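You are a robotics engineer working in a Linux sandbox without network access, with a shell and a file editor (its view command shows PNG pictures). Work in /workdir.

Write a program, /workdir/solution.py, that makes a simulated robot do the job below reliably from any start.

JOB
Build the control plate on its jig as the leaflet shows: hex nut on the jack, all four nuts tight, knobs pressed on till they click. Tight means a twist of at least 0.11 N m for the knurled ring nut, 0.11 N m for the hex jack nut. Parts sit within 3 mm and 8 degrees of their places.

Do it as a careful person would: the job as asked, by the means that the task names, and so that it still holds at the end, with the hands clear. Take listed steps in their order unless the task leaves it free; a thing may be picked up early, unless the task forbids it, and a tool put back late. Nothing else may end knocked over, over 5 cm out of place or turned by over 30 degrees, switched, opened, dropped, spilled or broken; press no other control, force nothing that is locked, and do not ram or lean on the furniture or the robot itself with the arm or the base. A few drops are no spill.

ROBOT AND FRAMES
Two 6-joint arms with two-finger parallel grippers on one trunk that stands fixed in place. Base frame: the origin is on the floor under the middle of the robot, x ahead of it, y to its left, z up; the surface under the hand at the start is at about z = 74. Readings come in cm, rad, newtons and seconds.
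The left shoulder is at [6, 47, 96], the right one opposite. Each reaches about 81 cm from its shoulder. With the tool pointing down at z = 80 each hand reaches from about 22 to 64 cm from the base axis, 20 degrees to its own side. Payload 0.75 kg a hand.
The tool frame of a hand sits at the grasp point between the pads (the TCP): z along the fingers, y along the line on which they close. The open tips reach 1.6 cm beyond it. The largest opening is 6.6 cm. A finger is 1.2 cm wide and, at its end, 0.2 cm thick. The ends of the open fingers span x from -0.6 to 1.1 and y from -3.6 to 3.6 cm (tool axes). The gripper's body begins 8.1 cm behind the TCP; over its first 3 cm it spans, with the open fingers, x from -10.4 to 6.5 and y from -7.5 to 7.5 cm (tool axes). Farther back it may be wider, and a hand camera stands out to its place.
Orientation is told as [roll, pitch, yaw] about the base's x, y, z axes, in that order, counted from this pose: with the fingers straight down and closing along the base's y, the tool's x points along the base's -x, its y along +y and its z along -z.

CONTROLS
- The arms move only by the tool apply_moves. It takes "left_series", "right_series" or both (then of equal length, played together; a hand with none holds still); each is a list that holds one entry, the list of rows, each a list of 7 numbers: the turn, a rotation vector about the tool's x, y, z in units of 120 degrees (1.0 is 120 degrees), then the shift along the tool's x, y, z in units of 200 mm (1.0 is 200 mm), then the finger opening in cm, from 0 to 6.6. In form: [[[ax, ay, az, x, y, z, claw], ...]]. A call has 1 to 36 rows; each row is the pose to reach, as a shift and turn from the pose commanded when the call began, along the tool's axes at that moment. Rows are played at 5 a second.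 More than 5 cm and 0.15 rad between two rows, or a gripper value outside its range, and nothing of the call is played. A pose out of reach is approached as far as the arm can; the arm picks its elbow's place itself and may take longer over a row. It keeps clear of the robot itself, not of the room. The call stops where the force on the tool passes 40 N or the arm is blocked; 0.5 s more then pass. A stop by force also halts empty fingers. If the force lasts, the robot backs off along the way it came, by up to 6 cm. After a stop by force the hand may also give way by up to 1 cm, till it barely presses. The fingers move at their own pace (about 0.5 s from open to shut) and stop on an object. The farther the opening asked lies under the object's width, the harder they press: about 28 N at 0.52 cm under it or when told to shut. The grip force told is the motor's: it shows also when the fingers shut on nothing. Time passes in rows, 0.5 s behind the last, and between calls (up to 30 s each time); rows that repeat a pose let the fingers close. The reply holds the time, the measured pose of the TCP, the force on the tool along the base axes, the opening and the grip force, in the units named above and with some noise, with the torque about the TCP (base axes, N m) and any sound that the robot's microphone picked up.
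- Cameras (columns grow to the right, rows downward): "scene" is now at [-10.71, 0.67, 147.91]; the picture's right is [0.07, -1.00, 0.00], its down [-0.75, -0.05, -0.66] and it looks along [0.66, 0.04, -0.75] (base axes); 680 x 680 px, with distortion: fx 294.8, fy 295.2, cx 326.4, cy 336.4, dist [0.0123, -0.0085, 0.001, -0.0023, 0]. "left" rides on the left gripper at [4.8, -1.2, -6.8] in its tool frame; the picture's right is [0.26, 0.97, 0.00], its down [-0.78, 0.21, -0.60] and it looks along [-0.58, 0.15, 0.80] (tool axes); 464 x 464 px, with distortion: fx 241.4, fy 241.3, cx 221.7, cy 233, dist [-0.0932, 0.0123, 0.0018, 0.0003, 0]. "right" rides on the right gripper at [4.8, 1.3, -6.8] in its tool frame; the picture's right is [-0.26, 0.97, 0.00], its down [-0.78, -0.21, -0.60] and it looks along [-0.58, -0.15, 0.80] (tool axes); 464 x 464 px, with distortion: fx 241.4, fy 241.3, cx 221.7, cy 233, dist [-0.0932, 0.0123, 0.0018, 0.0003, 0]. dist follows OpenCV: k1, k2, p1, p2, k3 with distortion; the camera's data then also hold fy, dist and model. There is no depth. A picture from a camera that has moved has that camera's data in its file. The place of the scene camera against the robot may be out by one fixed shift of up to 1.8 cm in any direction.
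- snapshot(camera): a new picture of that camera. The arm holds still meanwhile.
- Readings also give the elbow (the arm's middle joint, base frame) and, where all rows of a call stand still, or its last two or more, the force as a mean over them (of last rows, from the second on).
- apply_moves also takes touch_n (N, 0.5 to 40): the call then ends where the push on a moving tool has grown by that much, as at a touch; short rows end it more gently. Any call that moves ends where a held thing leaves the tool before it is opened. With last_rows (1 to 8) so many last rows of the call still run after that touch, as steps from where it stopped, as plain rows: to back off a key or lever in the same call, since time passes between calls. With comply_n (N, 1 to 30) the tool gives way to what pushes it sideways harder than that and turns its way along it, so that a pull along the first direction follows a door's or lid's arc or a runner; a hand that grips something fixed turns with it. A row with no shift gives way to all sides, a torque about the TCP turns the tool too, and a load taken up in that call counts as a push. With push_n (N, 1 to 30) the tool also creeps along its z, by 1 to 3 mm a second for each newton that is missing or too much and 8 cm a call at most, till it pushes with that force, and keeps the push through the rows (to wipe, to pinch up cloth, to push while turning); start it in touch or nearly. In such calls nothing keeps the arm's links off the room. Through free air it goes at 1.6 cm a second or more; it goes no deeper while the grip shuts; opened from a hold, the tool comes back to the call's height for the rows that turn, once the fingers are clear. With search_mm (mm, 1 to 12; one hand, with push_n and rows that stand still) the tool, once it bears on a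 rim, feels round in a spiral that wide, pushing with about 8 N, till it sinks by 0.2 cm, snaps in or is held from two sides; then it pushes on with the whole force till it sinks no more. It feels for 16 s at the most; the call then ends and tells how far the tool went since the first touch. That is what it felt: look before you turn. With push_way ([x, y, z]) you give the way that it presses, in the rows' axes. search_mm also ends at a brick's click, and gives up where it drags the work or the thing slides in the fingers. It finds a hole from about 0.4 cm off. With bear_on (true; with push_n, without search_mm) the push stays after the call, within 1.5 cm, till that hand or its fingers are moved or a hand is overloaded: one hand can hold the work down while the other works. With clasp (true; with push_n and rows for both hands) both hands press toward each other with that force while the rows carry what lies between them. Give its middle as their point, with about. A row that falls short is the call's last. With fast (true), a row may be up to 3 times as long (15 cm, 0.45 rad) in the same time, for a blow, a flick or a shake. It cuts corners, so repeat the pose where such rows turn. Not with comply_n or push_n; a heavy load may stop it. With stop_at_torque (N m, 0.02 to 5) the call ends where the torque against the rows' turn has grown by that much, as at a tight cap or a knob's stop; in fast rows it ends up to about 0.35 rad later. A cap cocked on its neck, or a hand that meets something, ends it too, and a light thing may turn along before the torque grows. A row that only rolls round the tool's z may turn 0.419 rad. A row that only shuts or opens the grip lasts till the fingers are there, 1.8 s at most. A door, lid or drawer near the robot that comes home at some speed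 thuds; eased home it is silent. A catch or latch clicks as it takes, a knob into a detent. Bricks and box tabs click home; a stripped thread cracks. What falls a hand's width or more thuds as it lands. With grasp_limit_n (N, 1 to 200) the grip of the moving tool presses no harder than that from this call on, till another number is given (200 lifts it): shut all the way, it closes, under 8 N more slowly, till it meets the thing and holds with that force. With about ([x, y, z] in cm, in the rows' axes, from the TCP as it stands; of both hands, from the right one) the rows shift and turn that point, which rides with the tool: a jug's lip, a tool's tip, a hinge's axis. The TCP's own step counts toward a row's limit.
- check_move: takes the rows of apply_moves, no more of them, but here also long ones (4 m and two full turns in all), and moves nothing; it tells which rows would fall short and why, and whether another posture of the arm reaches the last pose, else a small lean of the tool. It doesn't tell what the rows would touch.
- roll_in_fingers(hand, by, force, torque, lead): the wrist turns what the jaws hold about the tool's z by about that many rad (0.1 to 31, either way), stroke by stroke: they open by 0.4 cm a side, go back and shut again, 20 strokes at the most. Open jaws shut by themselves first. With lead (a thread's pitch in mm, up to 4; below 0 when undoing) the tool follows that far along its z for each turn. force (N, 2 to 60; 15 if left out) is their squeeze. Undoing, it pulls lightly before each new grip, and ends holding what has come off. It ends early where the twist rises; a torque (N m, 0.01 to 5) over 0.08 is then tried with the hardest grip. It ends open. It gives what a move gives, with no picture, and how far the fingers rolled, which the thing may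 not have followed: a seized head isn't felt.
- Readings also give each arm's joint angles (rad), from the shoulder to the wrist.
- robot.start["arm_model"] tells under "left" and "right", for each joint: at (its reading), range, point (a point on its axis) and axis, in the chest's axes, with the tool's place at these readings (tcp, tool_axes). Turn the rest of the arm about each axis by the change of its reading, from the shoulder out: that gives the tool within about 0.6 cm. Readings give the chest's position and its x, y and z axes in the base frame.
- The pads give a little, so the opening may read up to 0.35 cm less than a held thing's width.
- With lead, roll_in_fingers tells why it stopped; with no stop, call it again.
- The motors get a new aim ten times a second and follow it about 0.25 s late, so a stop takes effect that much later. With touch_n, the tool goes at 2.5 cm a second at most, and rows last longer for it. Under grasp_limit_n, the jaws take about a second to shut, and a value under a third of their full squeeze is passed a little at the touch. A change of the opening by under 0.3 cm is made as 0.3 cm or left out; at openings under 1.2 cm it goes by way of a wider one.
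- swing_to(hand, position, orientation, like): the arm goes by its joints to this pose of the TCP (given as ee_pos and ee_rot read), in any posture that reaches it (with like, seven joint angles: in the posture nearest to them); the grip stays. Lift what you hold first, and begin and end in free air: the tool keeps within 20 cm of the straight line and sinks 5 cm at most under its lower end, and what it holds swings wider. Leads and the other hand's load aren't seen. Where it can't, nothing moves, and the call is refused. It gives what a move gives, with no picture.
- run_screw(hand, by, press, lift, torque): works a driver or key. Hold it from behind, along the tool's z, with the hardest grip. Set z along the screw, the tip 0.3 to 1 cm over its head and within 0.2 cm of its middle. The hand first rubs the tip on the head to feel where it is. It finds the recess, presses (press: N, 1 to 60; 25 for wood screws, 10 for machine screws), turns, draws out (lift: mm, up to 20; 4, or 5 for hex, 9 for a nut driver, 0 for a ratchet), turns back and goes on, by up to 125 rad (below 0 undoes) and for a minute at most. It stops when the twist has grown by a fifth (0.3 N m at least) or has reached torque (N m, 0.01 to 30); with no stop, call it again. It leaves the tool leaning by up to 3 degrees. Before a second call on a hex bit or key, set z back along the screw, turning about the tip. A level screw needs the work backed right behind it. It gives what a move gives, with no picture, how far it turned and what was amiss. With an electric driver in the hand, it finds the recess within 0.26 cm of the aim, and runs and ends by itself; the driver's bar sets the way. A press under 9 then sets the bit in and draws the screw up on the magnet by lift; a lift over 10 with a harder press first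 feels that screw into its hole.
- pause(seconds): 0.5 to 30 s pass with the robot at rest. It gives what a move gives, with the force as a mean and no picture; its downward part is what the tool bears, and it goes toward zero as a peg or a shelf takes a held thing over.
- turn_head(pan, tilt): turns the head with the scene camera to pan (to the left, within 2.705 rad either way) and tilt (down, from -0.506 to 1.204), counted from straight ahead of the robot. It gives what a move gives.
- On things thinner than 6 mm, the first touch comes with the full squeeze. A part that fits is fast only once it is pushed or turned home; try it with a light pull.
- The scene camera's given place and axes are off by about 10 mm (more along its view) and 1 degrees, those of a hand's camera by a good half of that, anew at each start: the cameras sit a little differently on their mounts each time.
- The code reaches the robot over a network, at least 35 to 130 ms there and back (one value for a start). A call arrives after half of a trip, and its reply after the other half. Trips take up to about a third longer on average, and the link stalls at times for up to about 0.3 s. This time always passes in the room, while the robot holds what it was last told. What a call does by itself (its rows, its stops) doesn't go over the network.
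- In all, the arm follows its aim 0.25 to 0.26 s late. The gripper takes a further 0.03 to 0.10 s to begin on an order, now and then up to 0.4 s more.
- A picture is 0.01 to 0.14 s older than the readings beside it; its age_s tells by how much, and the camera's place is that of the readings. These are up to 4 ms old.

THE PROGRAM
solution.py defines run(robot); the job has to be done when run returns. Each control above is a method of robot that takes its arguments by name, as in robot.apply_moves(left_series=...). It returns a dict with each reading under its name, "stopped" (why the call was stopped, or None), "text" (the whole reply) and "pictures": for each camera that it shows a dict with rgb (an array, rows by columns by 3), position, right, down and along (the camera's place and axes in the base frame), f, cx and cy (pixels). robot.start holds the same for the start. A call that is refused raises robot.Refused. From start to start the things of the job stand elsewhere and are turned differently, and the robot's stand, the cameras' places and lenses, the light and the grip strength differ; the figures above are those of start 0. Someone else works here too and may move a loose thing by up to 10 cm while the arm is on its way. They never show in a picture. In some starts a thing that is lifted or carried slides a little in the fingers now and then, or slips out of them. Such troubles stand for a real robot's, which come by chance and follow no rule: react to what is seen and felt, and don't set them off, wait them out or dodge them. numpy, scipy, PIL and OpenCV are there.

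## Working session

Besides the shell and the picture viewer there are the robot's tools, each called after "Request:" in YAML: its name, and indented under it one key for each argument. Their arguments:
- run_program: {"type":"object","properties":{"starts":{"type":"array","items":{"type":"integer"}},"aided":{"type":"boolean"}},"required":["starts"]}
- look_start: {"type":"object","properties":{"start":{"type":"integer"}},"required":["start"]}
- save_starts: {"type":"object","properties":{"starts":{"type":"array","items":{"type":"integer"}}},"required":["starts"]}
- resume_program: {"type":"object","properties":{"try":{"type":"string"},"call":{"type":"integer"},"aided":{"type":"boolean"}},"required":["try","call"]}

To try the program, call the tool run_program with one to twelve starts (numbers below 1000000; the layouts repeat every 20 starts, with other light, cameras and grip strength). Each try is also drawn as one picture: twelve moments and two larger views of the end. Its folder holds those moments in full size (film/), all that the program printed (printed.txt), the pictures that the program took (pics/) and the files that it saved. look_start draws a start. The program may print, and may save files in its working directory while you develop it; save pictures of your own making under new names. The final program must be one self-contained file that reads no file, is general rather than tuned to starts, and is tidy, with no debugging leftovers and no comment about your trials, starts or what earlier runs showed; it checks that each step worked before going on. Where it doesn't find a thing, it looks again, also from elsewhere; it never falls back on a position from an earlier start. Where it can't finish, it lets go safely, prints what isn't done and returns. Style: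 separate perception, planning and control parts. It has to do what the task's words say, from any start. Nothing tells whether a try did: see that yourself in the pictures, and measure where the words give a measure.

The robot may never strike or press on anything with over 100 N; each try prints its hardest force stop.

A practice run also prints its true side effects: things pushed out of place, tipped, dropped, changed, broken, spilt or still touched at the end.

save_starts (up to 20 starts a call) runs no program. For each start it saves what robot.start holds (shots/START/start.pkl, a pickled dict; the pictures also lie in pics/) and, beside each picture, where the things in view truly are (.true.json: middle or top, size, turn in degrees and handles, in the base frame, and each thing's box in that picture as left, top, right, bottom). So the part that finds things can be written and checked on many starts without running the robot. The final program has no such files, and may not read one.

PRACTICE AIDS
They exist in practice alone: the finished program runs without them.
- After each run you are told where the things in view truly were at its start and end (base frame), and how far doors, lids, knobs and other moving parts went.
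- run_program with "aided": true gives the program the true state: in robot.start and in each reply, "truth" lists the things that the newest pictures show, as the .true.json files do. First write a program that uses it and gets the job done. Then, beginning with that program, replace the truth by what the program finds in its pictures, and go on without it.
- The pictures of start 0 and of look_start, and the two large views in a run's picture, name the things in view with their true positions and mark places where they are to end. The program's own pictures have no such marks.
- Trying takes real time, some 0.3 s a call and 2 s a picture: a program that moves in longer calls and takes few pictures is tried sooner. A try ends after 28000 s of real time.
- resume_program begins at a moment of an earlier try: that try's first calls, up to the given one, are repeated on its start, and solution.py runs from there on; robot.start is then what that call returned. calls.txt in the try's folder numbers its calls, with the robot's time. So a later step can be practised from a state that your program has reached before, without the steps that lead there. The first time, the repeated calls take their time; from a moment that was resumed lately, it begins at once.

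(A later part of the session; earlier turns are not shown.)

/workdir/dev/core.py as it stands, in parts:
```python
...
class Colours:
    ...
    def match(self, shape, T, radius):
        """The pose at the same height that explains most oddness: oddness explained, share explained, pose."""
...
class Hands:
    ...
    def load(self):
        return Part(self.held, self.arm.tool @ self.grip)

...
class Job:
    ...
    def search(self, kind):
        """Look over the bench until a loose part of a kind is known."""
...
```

```bash
cd /workdir; cat src/8_job.py; cat dev/main.py dev/lg.sh dev/build.sh
```

```text
# ============================================================ control: handling the parts

class Hands:
    """Both arms at the bench; one works while the other waits aside."""

    def __init__(self, robot, bench):
        self.robot, self.bench = robot, bench
        self.arms = [Arm(robot, side) for side in ("left", "right")]
        self.arm = None                     # the one at work
        self.held, self.grip = None, None   # the kind of part in it, and its pose in the tool frame

    def nearest_arm(self, point):
        return min(self.arms, key=lambda arm: norm((point - arm.shoulder)[:2]))

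    def obstacles(self, *without):
        return Obstacles(FIXTURES + self.bench.bodies(*without))

    @property
    def load(self):
        return Part(self.held, self.arm.tool @ self.grip)

    @staticmethod
    def waiting_place(arm):
        side = np.sign(arm.linkage.shoulder[1])
        return arm.cal.base @ upright((27, 36 * side, BENCH_HEIGHT + 22), -0.5 * side) @ hold(0, 0, 0)

    def park(self):
        if self.arm:
            self.go(self.arm, self.waiting_place(self.arm), FULL_OPEN)
            self.arm.swing(self.arm.order)
            self.arm = None

    def go(self, arm, goal, claw=None):
        """Take a hand to a pose, over everything that lies between."""
        if arm is not self.arm:
            self.park()
            self.arm = arm
        points = hand_points(arm.opening, arm.opening if claw is None else claw)
        if self.held:
            points = np.vstack([points, carry(self.grip, self.held.shape.points[::3])])
        way = plan_way(arm, self.obstacles(), shifted(goal, -arm.beyond_reach(goal)), points)
        if not arm.in_step:
            arm.move(way[0])
            arm.swing(arm.order)
        if self.held:
            arm.move(*way)
        else:
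            arm.move(*way, claw=claw, pace=4, fast=True)

    def rise(self, height):
        T = shifted(self.arm.tool, UP * height)
        self.arm.move(shifted(T, -self.arm.beyond_reach(T) * 0.5), pace=0.8)

    def look(self, *beside):
        """A picture from the hand at work, with its calibration brought up to date."""
        view = self.arm.snapshot()
        if not self.held:
            sight_fingers(self.arm, view)
        hiding = self.bench.bodies() + [part.body for part in beside] + ([self.load.body] if self.held else [])
        sight_station(self.arm, view, hiding)
        return view

    def look_at(self, arm, point, distance, *attitude):
        self.go(arm, plan_look(arm, self.obstacles(), point, distance, *attitude), FULL_OPEN)
        return self.look()

    def calibrate(self, arm):
        """Learn from the fingers and the station where an arm and its camera truly are."""
        for roll in (0, 1.2, -1.2):
            arm.cal = Calibration(arm.linkage, arm.cal.base, arm.told_mount)
            self.go(arm, plan_look(arm, self.obstacles(), np.zeros(3), 18, roll), 1.5)
            for opening in (1.5, 3.5, FULL_OPEN):
                arm.grip(opening)
                view = arm.snapshot()
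                sight_fingers(arm, view)
            view.T = inverse(arm.cal.base) @ view.T
            station = find_station(view)
            if station is None:
                continue
            arm.cal.base = inverse(station)
            arm.locate(view)
            sight_station(arm, view)
            middle = np.array([0, 2.5 * np.sign(arm.shoulder[1]), 1])
            views = [self.look_at(arm, middle, distance, *deg(attitude)) for distance, *attitude in
                     ((12, -70, 12, 0), (10, -140, 0, 12), (9, 0, 25, -12), (10, 140, 15, 0), (8, 70, 0, 12), (7, 0, 0, 0))]
            if all(view.placed for view in views[-3:]):
                return
        raise Trouble("the jig is not to be seen")

    def pick(self, plan):
        arm, part, kind = plan.arm, plan.part, plan.part.kind
        top = carry(part.T, kind.shape.corners)[:, 2].max()
        goal = part.T @ plan.grasp
        self.go(arm, shifted(goal, UP * (top + 1.2 - carry(goal, TIP)[2])), kind.grip_width + SPREAD_TO_TAKE)
        view, others = self.look(), FIXTURES + self.bench.bodies(part)
        tilt = 0.002 if tilt_of(part.T) < 0.03 else 0.05
        seen = refit(view, part, loose(0.25, 0.01 + tilt, tilt, 0.1), others, shift=12)
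        note('seen', kind.name, seen.score, untwist(seen.T @ inverse(part.T), part.middle))
        SHOW(view, [seen], 'seen')
        if seen.score < 0.45:
            raise Trouble(f"the {kind.name} is no longer where it was")
        part.T = seen.T
        goal = part.T @ plan.grasp
        arm.move(shifted(goal, UP * 0.7), pace=0.8)
        miss = arm.glide(shifted(goal, UP * 0.1 * plan.touch), sideways=0.1)
        if abs(miss[2]) > 0.3:
            raise Trouble(f"the fingers did not get down round the {kind.name}")
        for _ in range(3 * plan.touch):
            arm.nudge(-UP * 0.1)
        arm.grip(0)
        note('grip', miss, arm.opening, arm.reply[arm.side + '_grasp_force'], arm.tip)
        if not -0.32 < arm.opening - kind.grip_width < 0.15:
            raise Trouble(f"the fingers missed the {kind.name}")
        self.bench.loose.remove(part)
        self.held, self.grip = kind, inverse(arm.tool) @ part.T
        self.grip[1, 3] -= carry(self.grip, UP * kind.grip_height)[1] * (kind is not PLATE)
        self.look_at_load()
        self.rise(2.5)

    def look_at_load(self):
        if self.arm.opening < self.held.grip_width - 0.45:
            raise Trouble(f"the {self.held.name} has left the fingers")
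        self.grip, score = sight_held(self.look(), self.held, self.grip, FIXTURES + self.bench.bodies())
        return score

    def lower(self, target, gap, gates, slack):
        """Lower the held part past the heights at which it may catch; tells whether it got home."""
        arm, point, floor = self.arm, self.grip[:3, 3], target[2, 3] + gap
        spin = {JACK: 0.04, PLATE: 0.015}.get(self.held, 0)

        def height():
            return self.load.T[2, 3]

        def come_to(z):
            goal = shifted(target @ inverse(self.grip), UP * (z - target[2, 3]))
            if height() > z + 0.7:
                arm.move(shifted(goal, UP * 0.45), pace=0.35)
            arm.glide(goal, point, 0.06, 0.08)

        for gate in gates:
            come_to(gate + 0.1)
            a = self.load.T[:3, 3] - target[:3, 3] * [1, 1, 0]
            arm.nudge(UP * min(gate - 0.2 - height(), -0.05), point)
            b = height()
            if height() > gate - 0.13:
                arm.wiggle(0.25, 0.1, spin)
            note('gate', gate, a, b, self.load.T[:3, 3] - target[:3, 3] * [1, 1, 0], arm.force)
            if height() > gate - 0.13 and height() > floor + slack:
                return False
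        if not gates or height() > floor + 0.9 and self.held is not KNOB:
            come_to(floor + 0.1 + slack * bool(gates))
        stuck = 0
        while height() > floor + 0.06 and stuck < 2:
            before = height()
            step = min(before - floor + 0.03, 0.35)
            arm.nudge(-UP * step, point)
            if before - height() < 0.5 * step and gates:
                arm.wiggle(0.12, 0.05, spin, 2)
            stuck += before - height() < 0.07
            note('home', floor, self.load.T[:3, 3] - target[:3, 3] * [1, 1, 0], arm.force)
        return height() < floor + slack

    def put(self, target, gates=(), slack=0.3):
        """Set the held part down, let it go and see how it sits."""
        arm, kind, obstacles = self.arm, self.held, self.obstacles()
        above = max([target[2, 3], *gates]) + 0.8 - target[2, 3]

        def plan():
            cost, turned, gap = plan_setting(arm, obstacles, kind, self.grip, target, kind.period is None)
            if np.isinf(cost):
                raise Trouble(f"the {kind.name} cannot be set down as it is held")
            return turned, gap, shifted(turned @ inverse(self.grip), UP * above)

        turned, gap, hover = plan()
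        self.go(arm, hover)
        for _ in range(4):
            self.look_at_load()
            turned, gap, better = plan()
            if norm(untwist(better @ inverse(hover), arm.tip) * [1, 1, 1, 8, 8, 8]) > 0.3:
                arm.move(shifted(better, UP * 0.5), better, pace=0.6)
                self.look_at_load()
                turned, gap, better = plan()
            if self.lower(turned, gap, gates, slack):
                break
            hover = better
            arm.move(shifted(arm.tool, UP * (above + 0.5 + target[2, 3] - self.load.T[2, 3])), hover, pace=0.6)
        else:
            raise Trouble(f"the {kind.name} does not go into its place")
        part = Part(kind, shifted(turned, UP * max(0, self.load.T[2, 3] - gap - target[2, 3])))
        self.let_go()
        view = self.look(part)
        seen = refit(view, part, loose(0.08 if gates else 0.2, 0.15 if gates else 0.01, 0.04 if gates else 0.002, 0.08),
                     FIXTURES + self.bench.bodies())
        note('put', kind.name, seen.score, seen.T[:3, 3], turn_vector(seen.T[:3, :3] @ turned[:3, :3].T))
        SHOW(view, [seen], 'put')
        return seen

    def let_go(self):
        self.arm.relax()
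        self.held = None
        self.arm.grip(self.arm.opening + 1.2)
        self.rise(2.6)

    def screw_down(self, nut):
        """Turn a nut down stroke by stroke until it is tight."""
        arm, turned = self.nearest_arm(nut.middle), 0.0
        opening = nut.kind.grip_width + 0.95
        while turned < 70:
            start, arc = plan_stroke(arm, nut.T[:3, 3], max(nut.T[2, 3], NUT_SEAT + 0.1))
            if nut.kind is HEX_NUT and arc > 3:
                skew = (yaw_of(start @ pose(R=FINGERS_DOWN)) - yaw_of(nut.T)) % nut.kind.period
                start, arc = twist(np.r_[0, 0, 0, -UP * skew], nut.middle) @ start, arc - skew
            if turned == 0:
                self.go(arm, shifted(start, UP * 2.5), opening)
            arm.move(shifted(start, UP * 0.6), pace=0.8, fast=True)
            miss = arm.glide(start, sideways=0.09)
            arm.grip(0)
            note('regrip', miss, arm.opening, arm.tip)
            if not -0.35 < arm.opening - nut.kind.grip_width < 0.2:
                raise Trouble(f"the fingers missed the {nut.kind.name}")
            arm.play([arm.taken_up(arm.bearing(0.2) * [0, 1, 0, 0, 0, 0]) + arm.bearing(0.2)])
            slow = nut.T[2, 3] < NUT_SEAT + 0.14 or turned > 24
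            before = arm.tool
            route = arm.circling(nut.middle, -np.linspace(0, arc, int(arc / (0.13 if slow else 0.36)) + 2)[1:])
            stopped = arm.follow(route, free=False, fast=not slow, stop_at_torque=0.13)
            turned += arc
            note('stroke', slow, arc, turned, stopped, arm.q[5], arm.moment, arm.tip, arm.force, arm.opening)
            nut.T = nut.T @ upright((0, 0, 0), yaw_of(arm.tool @ inverse(before)))
            arm.grip(opening)
            self.rise(0.7)
            view = self.look()
            seen = refit(view, nut, loose(0.04, 0.12, 0.02, 0.15), FIXTURES + self.bench.bodies(nut))
            note('nut', seen.score, seen.T[:3, 3], np.degrees(tilt_of(seen.T)), yaw_of(inverse(nut.T) @ seen.T))
            SHOW(view, [seen], 'nut')
            nut.T = upright(seen.T[:3, 3], yaw_of(seen.T))
            if stopped and nut.T[2, 3] < NUT_SEAT + 0.1:
                self.rise(2.2)
                return
        raise Trouble(f"the {nut.kind.name} does not get tight")

    def press_home(self, knob):
        """Press a knob down with shut fingers until it clicks."""
        arm = self.nearest_arm(knob.middle)
        table = knob.T @ upright((0, 0, KNOB.height - KNOB.grip_height)) @ grasps(KNOB)[0]
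        cost, _ = rate_poses(arm, self.obstacles(knob), KNOB, table)
        goal = table.reshape(-1, 4, 4)[cost.argmin()]
        self.go(arm, shifted(goal, UP * 1.0), 0)
        arm.glide(shifted(goal, UP * 0.15))
        clicked = False
        for _ in range(22):
            stopped = arm.play([arm.order + arm.bearing(0.3)] * 2)
            clicked = "heard" in arm.reply["text"]
            note('press', arm.tip, arm.force, stopped, clicked)
            if stopped or clicked:
                break
        arm.relax()
        self.rise(1.5)
        arm.grip(3.2)
        view = self.look()
        seen = refit(view, knob, loose(0.05, 0.2, 0.02, 0.02), FIXTURES + self.bench.bodies(knob))
        note('knob', seen.score, seen.T[:3, 3])
        SHOW(view, [seen], 'knob')
        knob.T = seen.T
        if not clicked:
            raise Trouble("the knob does not click")


# ============================================================ the job

Step = collections.namedtuple("Step", "kind place gates slack")
STEPS = ([Step(POT, (0, y, POT_FLOOR), [BLOCK_TOP], 0.2) for y in POST_Y[:3]]
         + [Step(JACK, (0, POST_Y[3], JACK_FLOOR), [LOW_BLOCK_TOP], 0.2),
            Step(PLATE, (0, 0, PLATE_SEAT), [SHAFT_TOP, BUSHING_TOP], 0.2)]
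         + [Step(WASHER, (0, y, WASHER_SEAT), [SHAFT_TOP, BUSHING_TOP], 0.2) for y in POST_Y[:3]]
         + [Step(WASHER, (0, POST_Y[3], WASHER_SEAT), [BUSHING_TOP], 0.2)]
         + [Step(RING_NUT, (0, y, 3.65), [SHAFT_TOP], 0.3) for y in POST_Y[:3]]
         + [Step(HEX_NUT, (0, POST_Y[3], 3.65), [BUSHING_TOP], 0.25)]
         + [Step(KNOB, (0, y, 4.2), [SHAFT_TOP], 0.35) for y in POST_Y[:3]])
BENCH_SPOTS = [(-9, 22), (9, 24), (12, 8), (-9, 6), (-9, -10), (10, -8)]
BOARD_SPOTS = [(0, -18), (8, -18)]


class Job:
    """Builds the control plate step by step."""

    def __init__(self, robot):
        self.robot, self.bench = robot, Bench()
        self.hands = Hands(robot, self.bench)
        self.done = 0

    def set_up(self):
        hands = self.hands
        for arm in hands.arms:
            arm.swing(arm.cal.joints(hands.waiting_place(arm)))
        station = find_station(View(self.robot.start["pictures"]["scene"]))
        for pan in (0, 0.35, -0.35):
            if station is None:
                self.robot.turn_head(pan=pan, tilt=0.9)
                station = find_station(View(self.robot.snapshot(camera="scene")["pictures"]["scene"]))
        if station is None:
            raise Trouble("the jig is not to be seen")
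        self.bench.loose.append(Part(PLATE, pose(PLATE_STAND)))
        base = inverse(station)
        for arm in hands.arms:
            arm.cal.base = base
            hands.calibrate(arm)
            base = arm.cal.base
            for x, y in BENCH_SPOTS:
                if (y > 0) == (arm.side == "left"):
                    self.survey((x, y), TALL_PARTS, 19, arm=arm)
        for spot in BOARD_SPOTS:
            self.survey(spot, RINGS, 8, arm=arm)

    def survey(self, spot, kinds, distance, roll=0.0, arm=None):
        point = np.array([*spot[:2], 0.0])
        view = self.hands.look_at(arm or self.hands.nearest_arm(point), point, distance, roll)
        self.bench.take_in(view, kinds, point, 1.1 * distance + 1)

    def search(self, kind):
        """Look over the bench until a loose part of a kind is known."""
        spots = BOARD_SPOTS * (kind in RINGS) + BENCH_SPOTS
        for distance, roll in ((8 if kind in RINGS else 19, 0.0), (13, 1.6), (13, -1.6)):
            for spot in spots:
                if any(part.kind is kind for part in self.bench.loose):
                    return
                self.survey(spot, RINGS if kind in RINGS else TALL_PARTS, distance, roll)
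        raise Trouble(f"no {kind.name} is to be found")

    def plan(self, step):
        """The best carry of any part that suits a step, seen from near by."""
        hands, checked = self.hands, []
        for _ in range(8):
            self.search(step.kind)
            parts = checked or [part for part in self.bench.loose if part.kind is step.kind]
            plan = min((plan_carry(hands.arms, hands.obstacles(part), part, pose(step.place)) for part in parts),
                       key=lambda plan: plan.cost)
            note('plan', step.kind.name, plan.cost, plan.arm.side, plan.part.T[:3, 3], np.degrees(np.arccos(-(plan.part.T @ plan.grasp)[2, 2])), plan.touch, plan.direct, plan.target[:3, 3])
            if checked or step.kind is PLATE:
                if np.isinf(plan.cost):
                    raise Trouble(f"the {step.kind.name} cannot be taken")
                return plan
            self.survey(plan.part.middle, RINGS + TALL_PARTS, 7, arm=plan.arm)
            checked = [part for part in self.bench.loose
                       if part.kind is step.kind and norm(part.middle - plan.part.middle) < 2]
        raise Trouble(f"no {step.kind.name} is to be found")

    def fit(self, step):
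        """Bring a part to its place on the jig."""
        plan = self.plan(step)
        self.hands.pick(plan)
        if not plan.direct:
            part = self.hands.put(plan.target, [PIN_TOP] * int(plan.target[2, 3] > 1))
            self.bench.loose.append(part)
            return None
        part = self.hands.put(plan.target, step.gates, step.slack)
        miss = part.T[:3, 3] - step.place
        if part.score < 0.4 or norm(miss[:2]) > 0.25 or miss[2] > step.slack + 0.05 or tilt_of(part.T) > deg(7):
            self.bench.loose.append(part)
            raise Trouble(f"the {step.kind.name} does not sit right")
        return part

    def recover(self):
        """Get the hand empty and clear."""
        hands = self.hands
        if hands.held and hands.arm.opening > hands.held.grip_width - 0.45:
            hands.rise(2.5)
            place = waysides(hands.arms, hands.obstacles(), hands.held)[0]
            self.bench.loose.append(hands.put(place))
        elif hands.arm:
            if not hands.held:
                hands.arm.grip(hands.arm.opening + 1.2)
            hands.held = None
            hands.rise(2.5)

    def work(self, step):
        part = None
        for _ in range(7):
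            try:
                if part is None:
                    part = self.fit(step)
                    if part is None:
                        continue
                    self.bench.built.append(part)
                    CHECK(self, 'p')
                if step.kind in (RING_NUT, HEX_NUT):
                    self.hands.screw_down(part)
                if step.kind is KNOB:
                    self.hands.press_home(part)
                return
            except Trouble as trouble:
                note('TROUBLE', trouble)
                self.recover()
        raise Trouble(f"the {step.kind.name} could not be fitted")

    def build(self):
        while self.done < len(STEPS):
            note('STEP', self.done, STEPS[self.done].kind.name)
            self.work(STEPS[self.done])
            self.done += 1
            CHECK(self, 's')
        self.hands.park()
from harness import *
import traceback,json
cv2.setNumThreads(1)
def shown(view,parts,tag,crop=True):
    items=[(p.kind.shape,p.T,(0,255,0)) for p in parts]
    if crop and parts[0].kind is not PLATE: im=overlay(view,items,3,parts[0].middle,70 if parts[0].kind in RINGS else 90); im=cv2.resize(im,(420,420),interpolation=cv2.INTER_AREA)
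    else: im=overlay(view,items,1)
    cv2.putText(im,f'{core.CALLS[0]} {tag}',(4,16),0,.55,(0,255,255),2); cv2.imwrite(f'o{core.CALLS[0]:04d}_{tag}.jpg',im,[1,88])
    d=dict(T=view.T,tool=view.tool,opening=view.opening,parts=[(p.kind.name,p.T) for p in parts],bodies=[(p.kind.name,p.T) for p in JOB[0].bench.built],loose=[(p.kind.name,p.T) for p in JOB[0].bench.loose],focal=view.focal,centre=view.centre,lens=view.lens,png=cv2.imencode('.png',view.rgb)[1])
    pickle.dump(d,open(f'v{core.CALLS[0]:04d}_{tag}.pkl','wb'))
KINDS={k.name:k for k in RINGS+TALL_PARTS+(PLATE,)}
def kind_of(n): return KINDS[n]
core.Kind.__reduce__=lambda s:(kind_of,(s.name,))
JOB=[None]
def check(job,tag):
    for a in job.hands.arms: a.reply={k:v for k,v in a.reply.items() if k!='pictures'}
    pickle.dump((core.CALLS[0],job),open(f'ck{core.CALLS[0]:04d}_{tag}{job.done}.pkl','wb')); note('CHECKPOINT',tag,job.done,'t',job.robot.last.get('time_s'),'cpu',time.process_time())
def start(robot,path=None):
    robot=begin(robot); core.SHOWN[0]=shown; core.CHECKS[0]=check
    if path:
        job=load(path); job.robot=job.hands.robot=robot
        for a in job.hands.arms: a.robot=robot
    else: job=Job(robot)
    JOB[0]=job
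    return job
def run(robot,last=99):
    path=None
    if robot.start['time_s']>0:
        s=os.getcwd().split('start')[-1]; path=json.load(open('/workdir/dev/resume.json'))[s]
    job=start(robot,path)
    try:
        if not path: job.set_up(); check(job,'s')
        job.build(); note('DONE')
    except Exception as e:
        note('FAILED',traceback.format_exc()); print('FAILED at',job.done,repr(e))
#!/bin/bash
# usage: lg.sh RUN_START [from-call] [to-call] [exclude]
cd /workdir; R=$(ls -d runs/*$1 | tail -1); awk -v a=${2:-0} -v b=${3:-99999} '{ if ($1 ~ /^\[[0-9]+\]$/) n=substr($1,2,length($1)-2)+0; if (n>=a && n<=b) print }' $R/log.txt | grep -Ev "${4:-station|CHECKPOINT}" | sed -e 's/  */ /g' -e 's/\[ /[/g' | cut -c1-${W:-200}
#!/bin/bash
cd /workdir; cat src/[0-9]*.py > dev/core.py
```

```bash
cd /workdir; cat dev/e19.py; cat dev/harness.py; head -c 5000 runs/028_start0/log.txt; wc runs/028_start0/log.txt
```

```text
from harness import *
from e5 import aim
def run(robot):
    robot=begin(robot); s=int(os.getcwd().split('start')[-1]); arms={k:Arm(robot,k) for k in('left','right')}
    for k,A in arms.items():
        g=1 if k=='left' else -1
        A.swing(A.cal.joints(aim((27,36*g,96),deg(-30*g))))
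    if s==0:
        A=arms['right']; A.grip(3.4); first=True
        for x,y in((22,0),(24,0),(26,0),(28,0),(24,-15)):
            for lean in(-20,0,20):
                out=[]
                for yaw in(-90,-45,0,45,90,135,180):
                    back=inverse(A.linkage.tool(A.order)); rows=[]; Z=np.arange(4,-.5,-.3)
                    for z in Z:
                        st=untwist(back@aim((x,y,74+z),deg(yaw),deg(lean)),np.zeros(3)); rows.append([*map(float,st[3:]/deg(120)),*map(float,st[:3]/20),3.4])
                    r=robot.check_move(right_series=[rows])
                    if first: note(list(r.keys())); first=False
                    note(x,y,lean,yaw,r['text'].replace('\n',' | '))
        return
    rng=np.random.default_rng(s); recs=[]
    for k,A in arms.items():
        g=1 if k=='left' else -1
        A.grip(3)
        for i in range(16):
            r=rng.uniform(42,59); h=-g*rng.uniform(.5,.95); yaw=h+rng.uniform(-2,2)
            G=aim((6+r*np.cos(h),47*g+r*np.sin(h),83),yaw)
            if A.slack(shifted(G,UP*2))<0: continue
            A.move(shifted(G,UP*2),pace=4,fast=True); A.move(shifted(G,UP*.7),pace=.8)
            play=A.play
            def rec(*a,**kw):
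                q0,o0,t0=A.q.copy(),A.order.copy(),A.tip; z=play(*a,**kw); recs.append((k,i,q0,o0,A.q.copy(),A.order.copy(),A.lag.copy(),A.play_used.copy(),(carry(G,TIP)-t0),(carry(G,TIP)-A.tip))); return z
            A.play=rec; A.glide(G); del A.play
        A.move(aim((27,36*g,96),deg(-30*g)),pace=4,fast=True)
    pickle.dump(recs,open('recs.pkl','wb'))
import pickle, os, time, glob
import numpy as np
import core
from core import *
class Counted:
    """counts calls, keeps truth"""
    def __init__(s,robot): s.r=robot; s.start=robot.start; s.Refused=robot.Refused; s.truth=robot.start.get('truth'); s.last=None
    def __getattr__(s,n):
        if n.startswith('__') or n=='r': raise AttributeError(n)
        f=getattr(s.r,n)
        def g(**k):
            core.CALLS[0]+=1
            r=f(**k)
            if 'truth' in r: s.truth=r['truth']
            s.last=r
            return r
        return g
    def __reduce__(s): return (int,())
def begin(robot):
    core.LOG[0]=open('log.txt','w')
    return Counted(robot)
def save(name,state):
    pickle.dump((core.CALLS[0],state),open(f'ck_{name}.pkl','wb')); note('CHECKPOINT',name); print('ck',name,core.CALLS[0])
def load(path):
    n,state=pickle.load(open(path,'rb')); core.CALLS[0]=n
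    return state
def truth_parts(truth,origin):
    out=[]
    if isinstance(truth,dict): truth=truth['things']
    for t in truth:
        c=np.array(t['centre'])-origin; yaw=deg(t['yaw']+90)
        k={'control pot':POT,'jack socket':JACK,'bare control plate':PLATE,'brass washer':WASHER,'knurled ring nut':RING_NUT,'hex jack nut':HEX_NUT,'cream dome knob':KNOB}.get(t['name'])
        if k is None: continue
        c[2]-=k.height/2
        if k is POT: c[:2]+=0.65*np.array([np.cos(yaw),np.sin(yaw)])
        if k in (POT,JACK,KNOB) and c[2]<0.3: c[2]=0
        out.append((k,upright(c,yaw)))
    return out
def overlay(view,items,scale=2,centre=None,half=None):
    im=cv2.resize(view.rgb[...,::-1],None,fx=scale,fy=scale,interpolation=cv2.INTER_CUBIC)
    for shape,T,col in items:
        idx=view.visible(shape,T)
        if len(idx)==0: continue
        for p in view.pixels(carry(T,shape.points[idx])):
            cv2.circle(im,tuple(np.round(((p+.5)*scale-.5)*16).astype(int)),12,col,-1,cv2.LINE_AA,4)
    if centre is not None:
        c=(view.pixels(np.array(centre,float))*scale).astype(int); h=int(half*scale)
        im=cv2.copyMakeBorder(im,h,h,h,h,0); c=np.clip(c,0,464*scale); im=im[c[1]:c[1]+2*h,c[0]:c[0]+2*h]
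    return im
[4] ['stopped', 'text', 'right hand would fall short', 'pictures']
[4] 22 0 -20 -90 right hand would fall short: row 1, 2, 3, 4, 5, 6, 7, 8, 9, 10, 11, 12, 13, 14, 15 (row 1: the arm would meet the robot's body; short by 1.1 cm and 0.052 rad; no clear posture reaches the last pose from here; it does with the tool turned by [0.367, 0.349, -0.122] rad about the base axes)
[5] 22 0 -20 -45 right hand would fall short: row 1, 2, 3, 4, 5, 6, 7, 8, 9, 10, 11, 12, 13, 14, 15 (row 1: the arm would meet the robot's body; short by 3.3 cm and 0.105 rad; no clear posture reaches the last pose from here; it does with the tool turned by [0.017, 0.506, -0.122] rad about the base axes)
[6] 22 0 -20 0 right hand would fall short: row 1, 2, 3, 4, 5, 6, 7, 8, 9, 10, 11, 12, 13, 14, 15 (row 1: the arm would meet the robot's body; short by 1.0 cm and 0.017 rad; no clear posture reaches the last pose from here)
[7] 22 0 -20 45 right hand would fall short: row 1, 2, 3, 4, 5, 6, 7, 8, 9, 10, 11, 12, 13, 14, 15 (row 1: the arm would meet the robot's body; short by 3.7 cm and 0.035 rad; no clear posture reaches the last pose from here; it does with the tool turned by [-0.017, 0.506, 0.122] rad about the base axes)
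[8] 22 0 -20 90 right hand would fall short: row 1, 2, 3, 4, 5, 6, 7, 8, 9, 10, 11, 12, 13, 14, 15 (row 1: the arm would meet the robot's body; short by 1.3 cm and 0.035 rad; no clear posture reaches the last pose from here; it does with the tool turned by [-0.367, 0.349, 0.122] rad about the base axes)
[9] 22 0 -20 135 right hand would fall short: row 14, 15 (row 14: the arm would meet the robot's body; short by 0.5 cm and 0.0 rad; no clear posture reaches the last pose from here; it does with the tool turned by [-0.262, 0.0, 0.07] rad about the base axes)
[10] 22 0 -20 180 every row is in reach
[11] 22 0 0 -90 right hand would fall short: row 4, 5, 6, 7, 8, 9, 10, 11, 12, 13, 14, 15 (row 4: the arm would meet the robot's body; short by 0.4 cm and 0.0 rad; no clear posture reaches the last pose from here; it does with the tool turned by [0.0, 0.262, 0.0] rad about the base axes)
[12] 22 0 0 -45 right hand would fall short: row 3, 4, 5, 6, 7, 8, 9, 10, 11, 12, 13, 14, 15 (row 3: the arm would meet the robot's body; short by 0.6 cm and 0.0 rad; no clear posture reaches the last pose from here; it does with the tool turned by [-0.192, 0.192, 0.0] rad about the base axes)
[13] 22 0 0 0 right hand would fall short: row 12, 13, 14, 15 (row 12: the arm would meet the robot's body; short by 0.4 cm and 0.0 rad; no clear posture reaches the last pose from here; it does with the tool turned by [-0.192, 0.192, 0.0] rad about the base axes)
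[14] 22 0 0 45 right hand would fall short: row 2, 3, 4, 5, 6, 7, 8, 9, 10, 11, 12, 13, 14, 15 (row 2: the arm would meet the robot's body; short by 0.3 cm and 0.0 rad; no clear posture reaches the last pose from here; it does with the tool turned by [0.0, 0.262, 0.0] rad about the base axes)
[15] 22 0 0 90 right hand would fall short: row 4, 5, 6, 7, 8, 9, 10, 11, 12, 13, 14, 15 (row 4: the arm would meet the robot's body; short by 0.5 cm and 0.0 rad; no clear posture reaches the last pose from here; it does with the tool turned by [0.0, 0.262, 0.0] rad about the base axes)
[16] 22 0 0 135 right hand would fall short: row 1, 2, 3, 4, 5, 6, 7, 8, 9, 10, 11, 12, 13, 14, 15 (row 1: the arm would meet the robot's body; short by 1.9 cm and 0.087 rad; no clear posture reaches the last pose from here; it does with the tool turned by [-0.192, 0.192, 0.0] rad about the base axes)
[17] 22 0 0 180 every row is in reach
[18] 22 0 20 -90 right hand would fall short: row 2, 3, 4, 5, 6, 7, 8, 9, 10, 11, 12, 13, 14, 15 (row 2: the arm would meet the robot's body; short by 0.4 cm and 0.017 rad; no clear posture reaches the last pose from here; it does with the tool turned by [0.0, 0.489, 0.175] rad about the base axes)
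[19] 22 0 20 -45 every row is in reach
[20] 22 0 20 0 every row is in reach
[21] 22 0 20 45 every row is in reach
[22] 22 0 20 90 right hand would fall short: row 1, 2, 3, 4, 5, 6, 7, 8, 9, 10, 11, 12, 13, 14, 15 (row 1: the arm would meet the robot's body; short by 0.5 cm and 0.017 rad; no clear posture reaches the last pose from here; it does with the tool turned by [0.367, 0.349, -0.122] rad about the base axes)
[23] 22 0 20 135 right hand would fall short: row 1, 2, 3, 4, 5, 6, 7, 8, 9, 10, 11, 12, 13, 14, 15 (row 1: the arm would meet the robot's body; short by 5.7 cm and 0.244 rad; no clear posture reaches the last pose from here; it does with the tool turned by [0.017, 0.506, -0.122] rad about the base axes)
[24] 22 0 20 180 right hand would fall short: row 1, 2, 3, 4, 5, 6, 7, 8, 9, 10, 11, 12, 13, 14, 15 (row 1: the arm would meet the robot's body; short by 4.1 cm and 0.262 rad; no clear posture reaches the last pose from here; it does with the tool turned by [0.0, 0.524, 0.0] rad about the base axes)
[25] 24 0 -20 -90 right hand would fall short: row 10, 11, 12, 13, 14, 15 (row 10: the arm  106  3424 15664 runs/028_start0/log.txt
```

```bash
cd /workdir; cat dev/e5.py | head -20; python3 - <<'E'
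import re
rows={}
for l in open('runs/028_start0/log.txt'):
    m=re.match(r'\[\d+\] (\d+) (-?\d+) (-?\d+) (-?\d+) (.*)',l)
    if not m: continue
    x,y,lean,yaw=map(int,m.groups()[:4]); t=m.group(5)
    if 'every row' in t: v='   ok '
    else:
        r=int(re.search(r'row (\d+)',t).group(1)); s=re.search(r'short by ([\d.]+)',t).group(1)
        v=f'{4-(r-1)*.3:4.1f}{"B" if "body" in t else "?"} ' if r>1 else f' >{s} '
    rows.setdefault((x,y,lean),[]).append(v)
print('yaw -90,-45,0,45,90,135,180')
for k,v in rows.items(): print(k,'\t',''.join(v))
E
```

```text
from harness import *
def aim(tip,yaw=0,lean=0,tilt=0):
    R=turn(UP*yaw)@turn(X_AXIS*tilt)@turn(Y_AXIS*lean)@FINGERS_DOWN
    return pose(np.array(tip,float)-R@TIP,R)
def run(robot):
    robot=begin(robot)
    origin=np.array([t['centre'] for t in robot.truth if 'plate' in t['name']][0])-[12,0,0]; origin[2]=74
    arms={s:Arm(robot,s) for s in('left','right')}
    for s,A in arms.items(): A.cal.base=pose(-origin)
    L,A=arms['left'],arms['right']
    L.move(aim(np.array([26,34,100])-origin,deg(-30)))
    for w in(6.6,3.5,1.5):
        A.grip(w); v=A.snapshot(); note('fingers',sight_fingers(A,v),A.cal.mount[:3,3]); 
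    A.grip(5)
    for tip,yaw,lean in [((0,-4,14),0,-10),((0,-4,9),60,-10),((0,-6,8),120,0),((0,-6,8),-60,0),((2,0,7),0,-25),((4,-14,7),30,10),((0,4,7),45,-10),((0,-4,7),45,0)]:
        A.move(aim(tip,deg(yaw),deg(lean))); v=A.snapshot(); sight_fingers(A,v); sight_station(A,v)
    note('zeros',np.degrees(A.cal.zeros))
    save('cal',(arms,origin))
    rng=np.random.default_rng(0)
    for k in range(8):
yaw -90,-45,0,45,90,135,180
(22, 0, -20) 	  >1.1  >3.3  >1.0  >3.7  >1.3  0.1B    ok 
(22, 0, 0) 	  3.1B  3.4B  0.7B  3.7B  3.1B  >1.9    ok 
(22, 0, 20) 	  3.7B    ok    ok    ok  >0.5  >5.7  >4.1 
(24, 0, -20) 	  1.3B  1.9B  3.1B  3.4B  1.3B    ok    ok 
(24, 0, 0) 	  0.4B    ok    ok    ok  0.4B  0.4B    ok 
(24, 0, 20) 	  1.6B    ok    ok    ok  1.6B  >1.5  2.5B 
(26, 0, -20) 	    ok  1.0B  2.5B  1.0B    ok    ok    ok 
(26, 0, 0) 	    ok    ok    ok    ok    ok    ok    ok 
(26, 0, 20) 	    ok    ok    ok    ok    ok  2.5B  2.5B 
(28, 0, -20) 	    ok    ok    ok    ok    ok    ok    ok 
(28, 0, 0) 	    ok    ok    ok    ok    ok    ok    ok 
(28, 0, 20) 	    ok    ok    ok    ok    ok  2.5B  2.5B 
(24, -15, -20) 	  1.3B  2.8B  3.1B  3.4B  1.3B    ok    ok 
(24, -15, 0) 	  0.4B    ok    ok    ok  0.4B  0.4B    ok 
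(24, -15, 20) 	  1.6B    ok    ok    ok  1.6B  >1.1  2.5B 
```

View /workdir/start0/pics/000_scene.png

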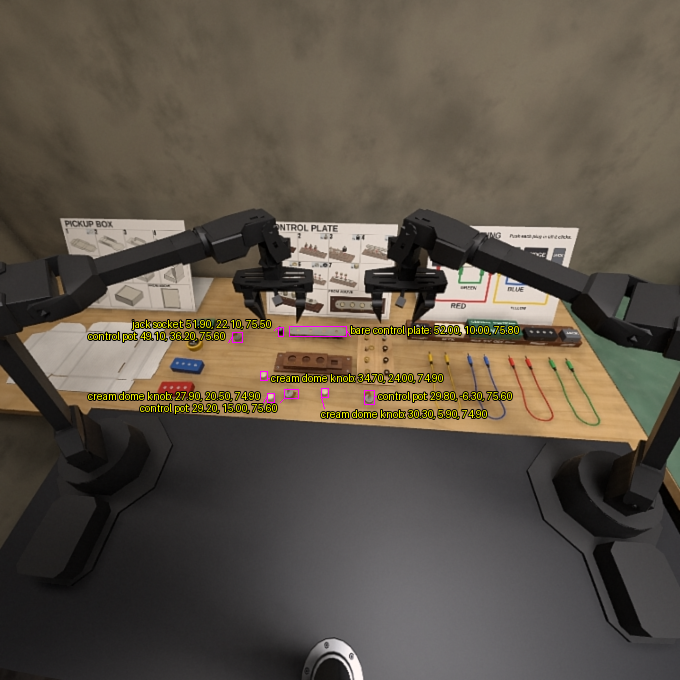

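```bash
cd /workdir; python3 - <<'E'
import pickle,numpy as np
np.set_printoptions(precision=2,suppress=True,linewidth=200)
for s in (1,3):
    R=pickle.load(open(f'runs/028_start{s}/recs.pkl','rb'))
    last=None; n=0
    for k,i,q0,o0,q1,o1,lag,pu,m0,m1 in R:
        if (k,i)!=last:
            n+=1
            if n in(4,5,6,7,18,19,20,21): print(k,i,'lag',(lag*1e3).round(0).tolist())
            last=(k,i)
        if n in(4,5,6,7,18,19,20,21) and s==1: print('   do',((o1-o0)*1e3).round(1)[:5],'dq',((q1-q0)*1e3).round(1)[:5],'lag',((q1-o1)*1e3).round(1)[:5],m0,m1)
    fin={}
    for r in R: fin.setdefault(r[:2],[]).append(r[-1])
    print([(len(v),round(float(np.hypot(*v[-1][:2])),2),round(float(v[-1][2]),2)) for v in fin.values()])
E
```

```text
left 3 lag [[-1.0, 8.0, 0.0, -1.0, 1.0, -3.0], [3.0, 44.0, 7.0, 3.0, 3.0, 5.0]]
   do [ 0.1 12.6 -0.   6.9 -6.8] dq [-0.1 15.  -0.1  6.3 -3. ] lag [1.7 3.8 5.6 1.  0.7] [ 0.06  0.06 -0.98] [ 0.06 -0.1  -0.34]
   do [-0.   4.4 -0.1 -3.9 -7.7] dq [-0.9  7.7 -0.8 -3.7 -6.3] lag [0.8 7.1 4.9 1.2 2. ] [ 0.06 -0.1  -0.34] [ 0.09  0.02 -0.03]
   do [ 0.1  0.4 -0.   6.8 -2.2] dq [ 0.6 -1.4  2.   4.6 -6.1] lag [ 1.3  5.3  7.  -1.1 -1.9] [ 0.09  0.02 -0.03] [-0.04  0.   -0.04]
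left 4 lag [[-2.0, 5.0, 0.0, -1.0, 2.0, -5.0], [2.0, 44.0, 7.0, 3.0, 3.0, 5.0]]
   do [ 0.1 10.5 -0.   7.5 -4.9] dq [ 0.9 11.   4.6  4.7 -8.5] lag [-2.1  3.3  5.4 -0.1 -0.6] [ 0.06  0.08 -0.91] [ 0.03 -0.1  -0.26]
   do [-0.1  3.  -0.1 -5.1 -5.9] dq [ 0.   5.5  1.3 -1.6 -5.4] lag [-2.   5.8  6.8  3.4 -0.1] [ 0.03 -0.1  -0.26] [ 0.05 -0.08  0.04]
   do [-0.   0.  -0.1 -0.6 -4.2] dq [-0.5  0.4  0.  -0.8 -4. ] lag [-2.5  6.2  6.9  3.2  0.1] [ 0.05 -0.08  0.04] [0.03 0.01 0.06]
left 5 lag [[-3.0, 7.0, -0.0, -1.0, 0.0, -4.0], [2.0, 44.0, 9.0, 4.0, 3.0, 4.0]]
   do [-0.   8.7  0.  -1.7 -3.3] dq [ -0.2   5.2   5.5   0.  -10.6] lag [-2.7  3.2  4.2  6.  -3.6] [-0.05 -0.01 -0.79] [-0.03 -0.01 -0.38]
   do [-0.   4.2  0.  -1.2 -1.6] dq [ 1.3  5.  -0.  -4.8  0.1] lag [-1.3  4.1  4.2  2.4 -1.9] [-0.03 -0.01 -0.38] [ 0.04 -0.02 -0.13]
   do [ 0.   2.6 -0.   0.2 -3.6] dq [ 0.1  5.5 -1.6 -0.4  0.6] lag [-1.2  7.   2.6  1.8  2.2] [ 0.04 -0.02 -0.13] [ 0.07 -0.03  0.1 ]
   do [ 0.   0.  -0.   0.4 -3.4] dq [ 0.4  1.1  1.7  0.4 -1.8] lag [-0.8  8.   4.3  1.9  3.8] [ 0.07 -0.03  0.1 ] [ 0.08 -0.07  0.2 ]
   do [-5.2 -9.3  4.8  7.1  1.5] dq [-2.1 -6.   1.7  3.4 -1.4] lag [ 2.2 11.4  1.2 -1.9  0.9] [ 0.08 -0.07  0.2 ] [ 0.06 -0.01 -0.05]
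left 6 lag [[-3.0, 5.0, 0.0, 0.0, 0.0, -5.0], [2.0, 42.0, 9.0, 3.0, 2.0, 4.0]]
   do [ 0.1 11.9  0.   6.3 -3.9] dq [-0.3 13.7 -1.8  0.5 -3.9] lag [ 1.   4.3 -0.3 -4.3  0.9] [-0.    0.1  -0.99] [ 0.02  0.09 -0.41]
   do [ 0.1  4.9  0.   4.4 -1.2] dq [0.5 8.6 1.5 8.2 0.8] lag [ 1.4  7.9  1.2 -0.5  2.9] [ 0.02  0.09 -0.41] [ 0.07 -0.16  0.02]
   do [-0.1  0.  -0.1 -6.6 -6.6] dq [-0.6 -0.2  1.5  0.3 -2.7] lag [0.9 7.7 2.8 6.4 6.8] [ 0.07 -0.16  0.02] [ 0.08 -0.14  0.05]
   do [-0.1  0.  -0.1 -3.4 -6.3] dq [ 0.6  1.2 -1.5 -6.6 -6.8] lag [1.6 8.9 1.5 3.1 6.4] [ 0.08 -0.14  0.05] [-0.02  0.05  0.07]
   do [0.  0.  0.  3.6 3. ] dq [-0.9 -0.1  1.   1.9 -2. ] lag [0.6 8.8 2.5 1.4 1.4] [-0.02  0.05  0.07] [-0.02  0.06  0.09]
   do [0.  0.  0.  1.8 2.3] dq [-0.   0.3  0.2  0.  -0.5] lag [ 0.6  9.1  2.6 -0.3 -1.4] [-0.02  0.06  0.09] [-0.02  0.06  0.11]
   do [0.  0.  0.  1.7 2.3] dq [-0.3 -0.5  1.3  4.4  1.5] lag [ 0.2  8.6  3.9  2.4 -2.1] [-0.02  0.06  0.11] [-0.   -0.04  0.12]
right 2 lag [[-4.0, 6.0, -2.0, -3.0, -2.0, -4.0], [2.0, 42.0, 9.0, 2.0, 3.0, 4.0]]
   do [-0.  12.4 -0.  -5.4 -5.8] dq [ 0.  13.5  0.3 -0.6 -4.6] lag [-3.9  2.8  1.   2.6  3.2] [-0.   -0.04 -1.02] [ 0.06  0.01 -0.4 ]
   do [-0.   4.9 -0.  -1.3 -5.3] dq [ 1.4  6.8  0.8 -4.2 -5. ] lag [-2.5  4.7  1.8 -0.3  3.4] [ 0.06  0.01 -0.4 ] [ 0.06  0.02 -0.07]
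   do [-0.   1.6 -0.  -0.6 -3.7] dq [ 0.7  2.9 -0.1  0.6  0.1] lag [-1.7  6.1  1.8  0.8  7.3] [ 0.06  0.02 -0.07] [0.11 0.   0.06]
   do [-0.1  0.  -0.1 -2.8 -4.4] dq [ 0.6  0.3  0.6 -2.1 -5.7] lag [-1.   6.3  2.4  1.5  6.1] [0.11 0.   0.06] [ 0.02 -0.04  0.09]
   do [-0.1  0.  -0.  -2.3 -0.1] dq [-0.1 -0.1  0.9 -0.  -0.8] lag [-1.   6.3  3.3  3.8  5.3] [ 0.02 -0.04  0.09] [ 0.03 -0.03  0.11]
   do [-0.1  0.  -0.  -2.1 -0.7] dq [ 0.1 -0.1  0.5 -0.  -0.4] lag [-0.9  6.2  3.8  5.9  5.5] [ 0.03 -0.03  0.11] [ 0.04 -0.03  0.12]
   do [-0.1  0.  -0.  -2.4 -1.1] dq [-0.2  1.2 -1.3 -9.1  1.4] lag [-1.   7.3  2.6 -0.8  8. ] [ 0.04 -0.03  0.12] [-0.05  0.12  0.13]
right 3 lag [[-3.0, 2.0, -2.0, -3.0, -7.0, -4.0], [3.0, 42.0, 16.0, 2.0, 2.0, 4.0]]
   do [-0.2  4.4 -0.  -9.6 -5. ] dq [ -1.9   5.4   0.1  -2.8 -12.2] lag [ 3.   3.2 19.9  4.1 -9.2] [ 0.14 -0.04 -0.45] [-0.11 -0.09 -0.14]
   do [0.  1.3 0.1 4.8 5.6] dq [ 0.4  2.6 -4.3 -1.8  3.9] lag [  3.3   4.4  15.6  -2.5 -10.8] [-0.11 -0.09 -0.14] [-0.12 -0.08 -0.12]
   do [0.1 1.2 0.1 2.  5.4] dq [-0.5  1.  -0.6  2.6  4.3] lag [  2.8   4.3  14.9  -1.9 -11.9] [-0.12 -0.08 -0.12] [-0.04 -0.02 -0.08]
   do [0.  1.4 0.  0.8 1.1] dq [-0.5  1.1  2.9  2.8  2.7] lag [  2.3   4.   17.9   0.2 -10.4] [-0.04 -0.02 -0.08] [0.08 0.07 0.07]
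   do [ -0.    0.   -0.   -4.3 -10.9] dq [-0.4  5.7 -5.7 -1.   0. ] lag [ 1.9  9.7 12.2  3.5  0.6] [0.08 0.07 0.07] [-0.    0.04  0.23]
   do [  0.  -46.2  22.7   0.   -5. ] dq [-0.1 -5.7  7.9 -2.1 -2. ] lag [ 1.8 50.2 -2.6  1.4  3.6] [-0.    0.04  0.23] [0.01 0.15 0.14]
   do [ 5.8 -4.9  0.3  6.3 -0.6] dq [ 1.7 -9.7 11.6  2.6 -6.2] lag [-2.3 45.4  8.8 -2.2 -2. ] [0.01 0.15 0.14] [ 0.16  0.09 -0.07]
right 4 lag [[-3.0, 4.0, -1.0, -3.0, -7.0, -3.0], [4.0, 45.0, 16.0, 1.0, 3.0, 3.0]]
   do [-0.   6.9  0.  -0.2 -1.5] dq [-0.2  2.7  8.  -0.3 -4.9] lag [ 3.2  0.7  5.3 -2.7 -1.5] [-0.05 -0.03 -0.59] [ 0.13  0.09 -0.25]
   do [ 0.   2.9 -0.1  0.7 -8.9] dq [-0.9  8.6 -3.5  1.3  0.5] lag [ 2.3  6.3  1.9 -2.1  7.9] [ 0.13  0.09 -0.25] [0.12 0.1  0.06]
   do [ 0.   0.  -0.1  1.4 -6.9] dq [  0.6  -0.1   0.2   1.8 -13.4] lag [ 2.9  6.2  2.2 -1.7  1.4] [0.12 0.1  0.06] [-0.1  -0.09  0.06]
   do [-0.   0.   0.1 -4.2 13. ] dq [-2.8 -0.5  5.1  1.9  0.2] lag [  0.1   5.7   7.2   4.4 -11.4] [-0.1  -0.09  0.06] [0.01 0.08 0.17]
   do [ 6.6 -5.6  4.7 -1.2 -5.5] dq [ 4.7 -6.8 -2.2 -6.6  8.8] lag [-1.9  4.5  0.3 -0.9  2.8] [0.01 0.08 0.17] [ 0.08  0.01 -0.21]
   do [-0.   4.5 -0.1 -1.6 -5.8] dq [ 0.5  2.8  3.  -0.6 -1.3] lag [-1.3  2.7  3.3  0.1  7.3] [ 0.08  0.01 -0.21] [ 0.18  0.05 -0.  ]
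right 5 lag [[-2.0, 4.0, 1.0, -2.0, -4.0, -3.0], [3.0, 45.0, 12.0, 1.0, 2.0, 3.0]]
   do [-0.   8.6 -0.  -1.2 -6.4] dq [-0.5 15.1  1.3 -4.7 -3.2] lag [2.2 8.2 5.2 0.3 4.2] [ 0.04  0.01 -0.85] [0.05 0.21 0.01]
   do [ 0.1  0.  -0.1  6.4 -8.7] dq [-0.1  0.5  1.5  6.8 -8.2] lag [2.  8.7 6.8 0.7 4.7] [0.05 0.21 0.01] [0.07 0.02 0.08]
   do [-0.   0.  -0.  -3.8 -2.9] dq [-0.5  0.1  0.4 -0.6 -7.6] lag [1.5 8.8 7.2 3.8 0. ] [0.07 0.02 0.08] [-0.06 -0.06  0.1 ]
   do [0.  0.  0.  0.1 8.7] dq [-0.3  0.8 -0.8 -0.7  0.8] lag [ 1.2  9.6  6.4  3.  -7.9] [-0.06 -0.06  0.1 ] [-0.08 -0.04  0.12]
   do [0.  0.  0.  3.4 3.7] dq [ 0.1  2.1 -0.4 -0.8 14.7] lag [ 1.3 11.7  5.9 -1.1  3.1] [-0.08 -0.04  0.12] [0.13 0.22 0.22]
   do [  5.  -42.6   3.9  -6.   -3.6] dq [-0.  -3.2 -6.9  0.9  4.3] lag [-3.7 51.2 -4.8  5.8 11. ] [0.13 0.22 0.22] [ 0.04  0.09 -0.15]
   do [ 0.  43.2 -0.1  4.2 -6.2] dq [  0.1  -3.2  16.5  -3.3 -26.5] lag [-3.6  4.7 11.7 -1.7 -9.3] [ 0.04  0.09 -0.15] [-0.08  0.04  0.15]
[(2, 0.06, -0.02), (3, 0.04, -0.03), (6, 0.01, -0.03), (3, 0.04, -0.04), (3, 0.03, 0.06), (5, 0.06, -0.05), (7, 0.04, 0.12), (2, 0.04, 0.02), (6, 0.05, -0.03), (3, 0.01, 0.04), (6, 0.07, -0.0), (7, 0.03, -0.07), (3, 0.05, 0.03), (4, 0.04, 0.06), (7, 0.08, 0.09), (3, 0.05, 0.06), (3, 0.04, -0.05), (7, 0.13, 0.13), (7, 0.19, -0.07), (6, 0.19, -0.0), (7, 0.09, 0.15), (7, 0.08, -0.3), (7, 0.19, -0.42), (6, 0.07, -0.01), (7, 0.08, 0.03), (3, 0.03, -0.0), (5, 0.05, -0.05), (7, 0.06, 0.13), (2, 0.07, -0.02), (6, 0.12, -0.05)]
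left 3 lag [[-1.0, 6.0, 0.0, -1.0, -1.0, -3.0], [5.0, 44.0, 9.0, 1.0, 1.0, 6.0]]
left 4 lag [[-2.0, 3.0, 2.0, -1.0, -2.0, -5.0], [4.0, 44.0, 12.0, 0.0, 1.0, 5.0]]
left 5 lag [[-2.0, -2.0, 2.0, -1.0, -7.0, -5.0], [4.0, 44.0, 18.0, 0.0, -3.0, 5.0]]
left 6 lag [[-1.0, 5.0, 4.0, -2.0, -7.0, -5.0], [3.0, 45.0, 23.0, 1.0, -1.0, 4.0]]
right 2 lag [[-5.0, 12.0, -6.0, -1.0, -6.0, -3.0], [2.0, 49.0, 15.0, 2.0, 6.0, 4.0]]
right 3 lag [[-4.0, 7.0, -7.0, -1.0, -6.0, -4.0], [2.0, 52.0, 15.0, 2.0, 7.0, 4.0]]
right 4 lag [[-4.0, 6.0, -5.0, -1.0, -3.0, -3.0], [1.0, 47.0, 13.0, 2.0, 6.0, 2.0]]
right 5 lag [[-4.0, 6.0, -2.0, 0.0, -4.0, -3.0], [2.0, 47.0, 14.0, 2.0, 3.0, 0.0]]
[(3, 0.02, 0.02), (3, 0.01, -0.01), (5, 0.13, 0.04), (5, 0.04, -0.04), (2, 0.03, -0.02), (7, 0.5, 0.46), (4, 0.06, -0.06), (6, 0.14, 0.05), (7, 0.02, 0.08), (7, 0.15, -0.19), (3, 0.05, -0.0), (3, 0.03, -0.06), (4, 0.05, -0.04), (7, 0.16, -0.05), (7, 0.19, -0.35), (2, 0.03, 0.06), (2, 0.06, 0.05), (7, 0.1, -0.26), (7, 0.07, -0.33), (5, 0.17, -0.04), (7, 0.05, -0.24), (7, 0.08, 0.1), (1, 0.05, -0.01), (3, 0.0, -0.0), (3, 0.07, -0.05), (7, 0.16, 0.16), (7, 0.05, 0.09), (6, 0.06, 0.03), (3, 0.03, -0.01), (4, 0.03, -0.04), (7, 0.1, -0.2)]
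```

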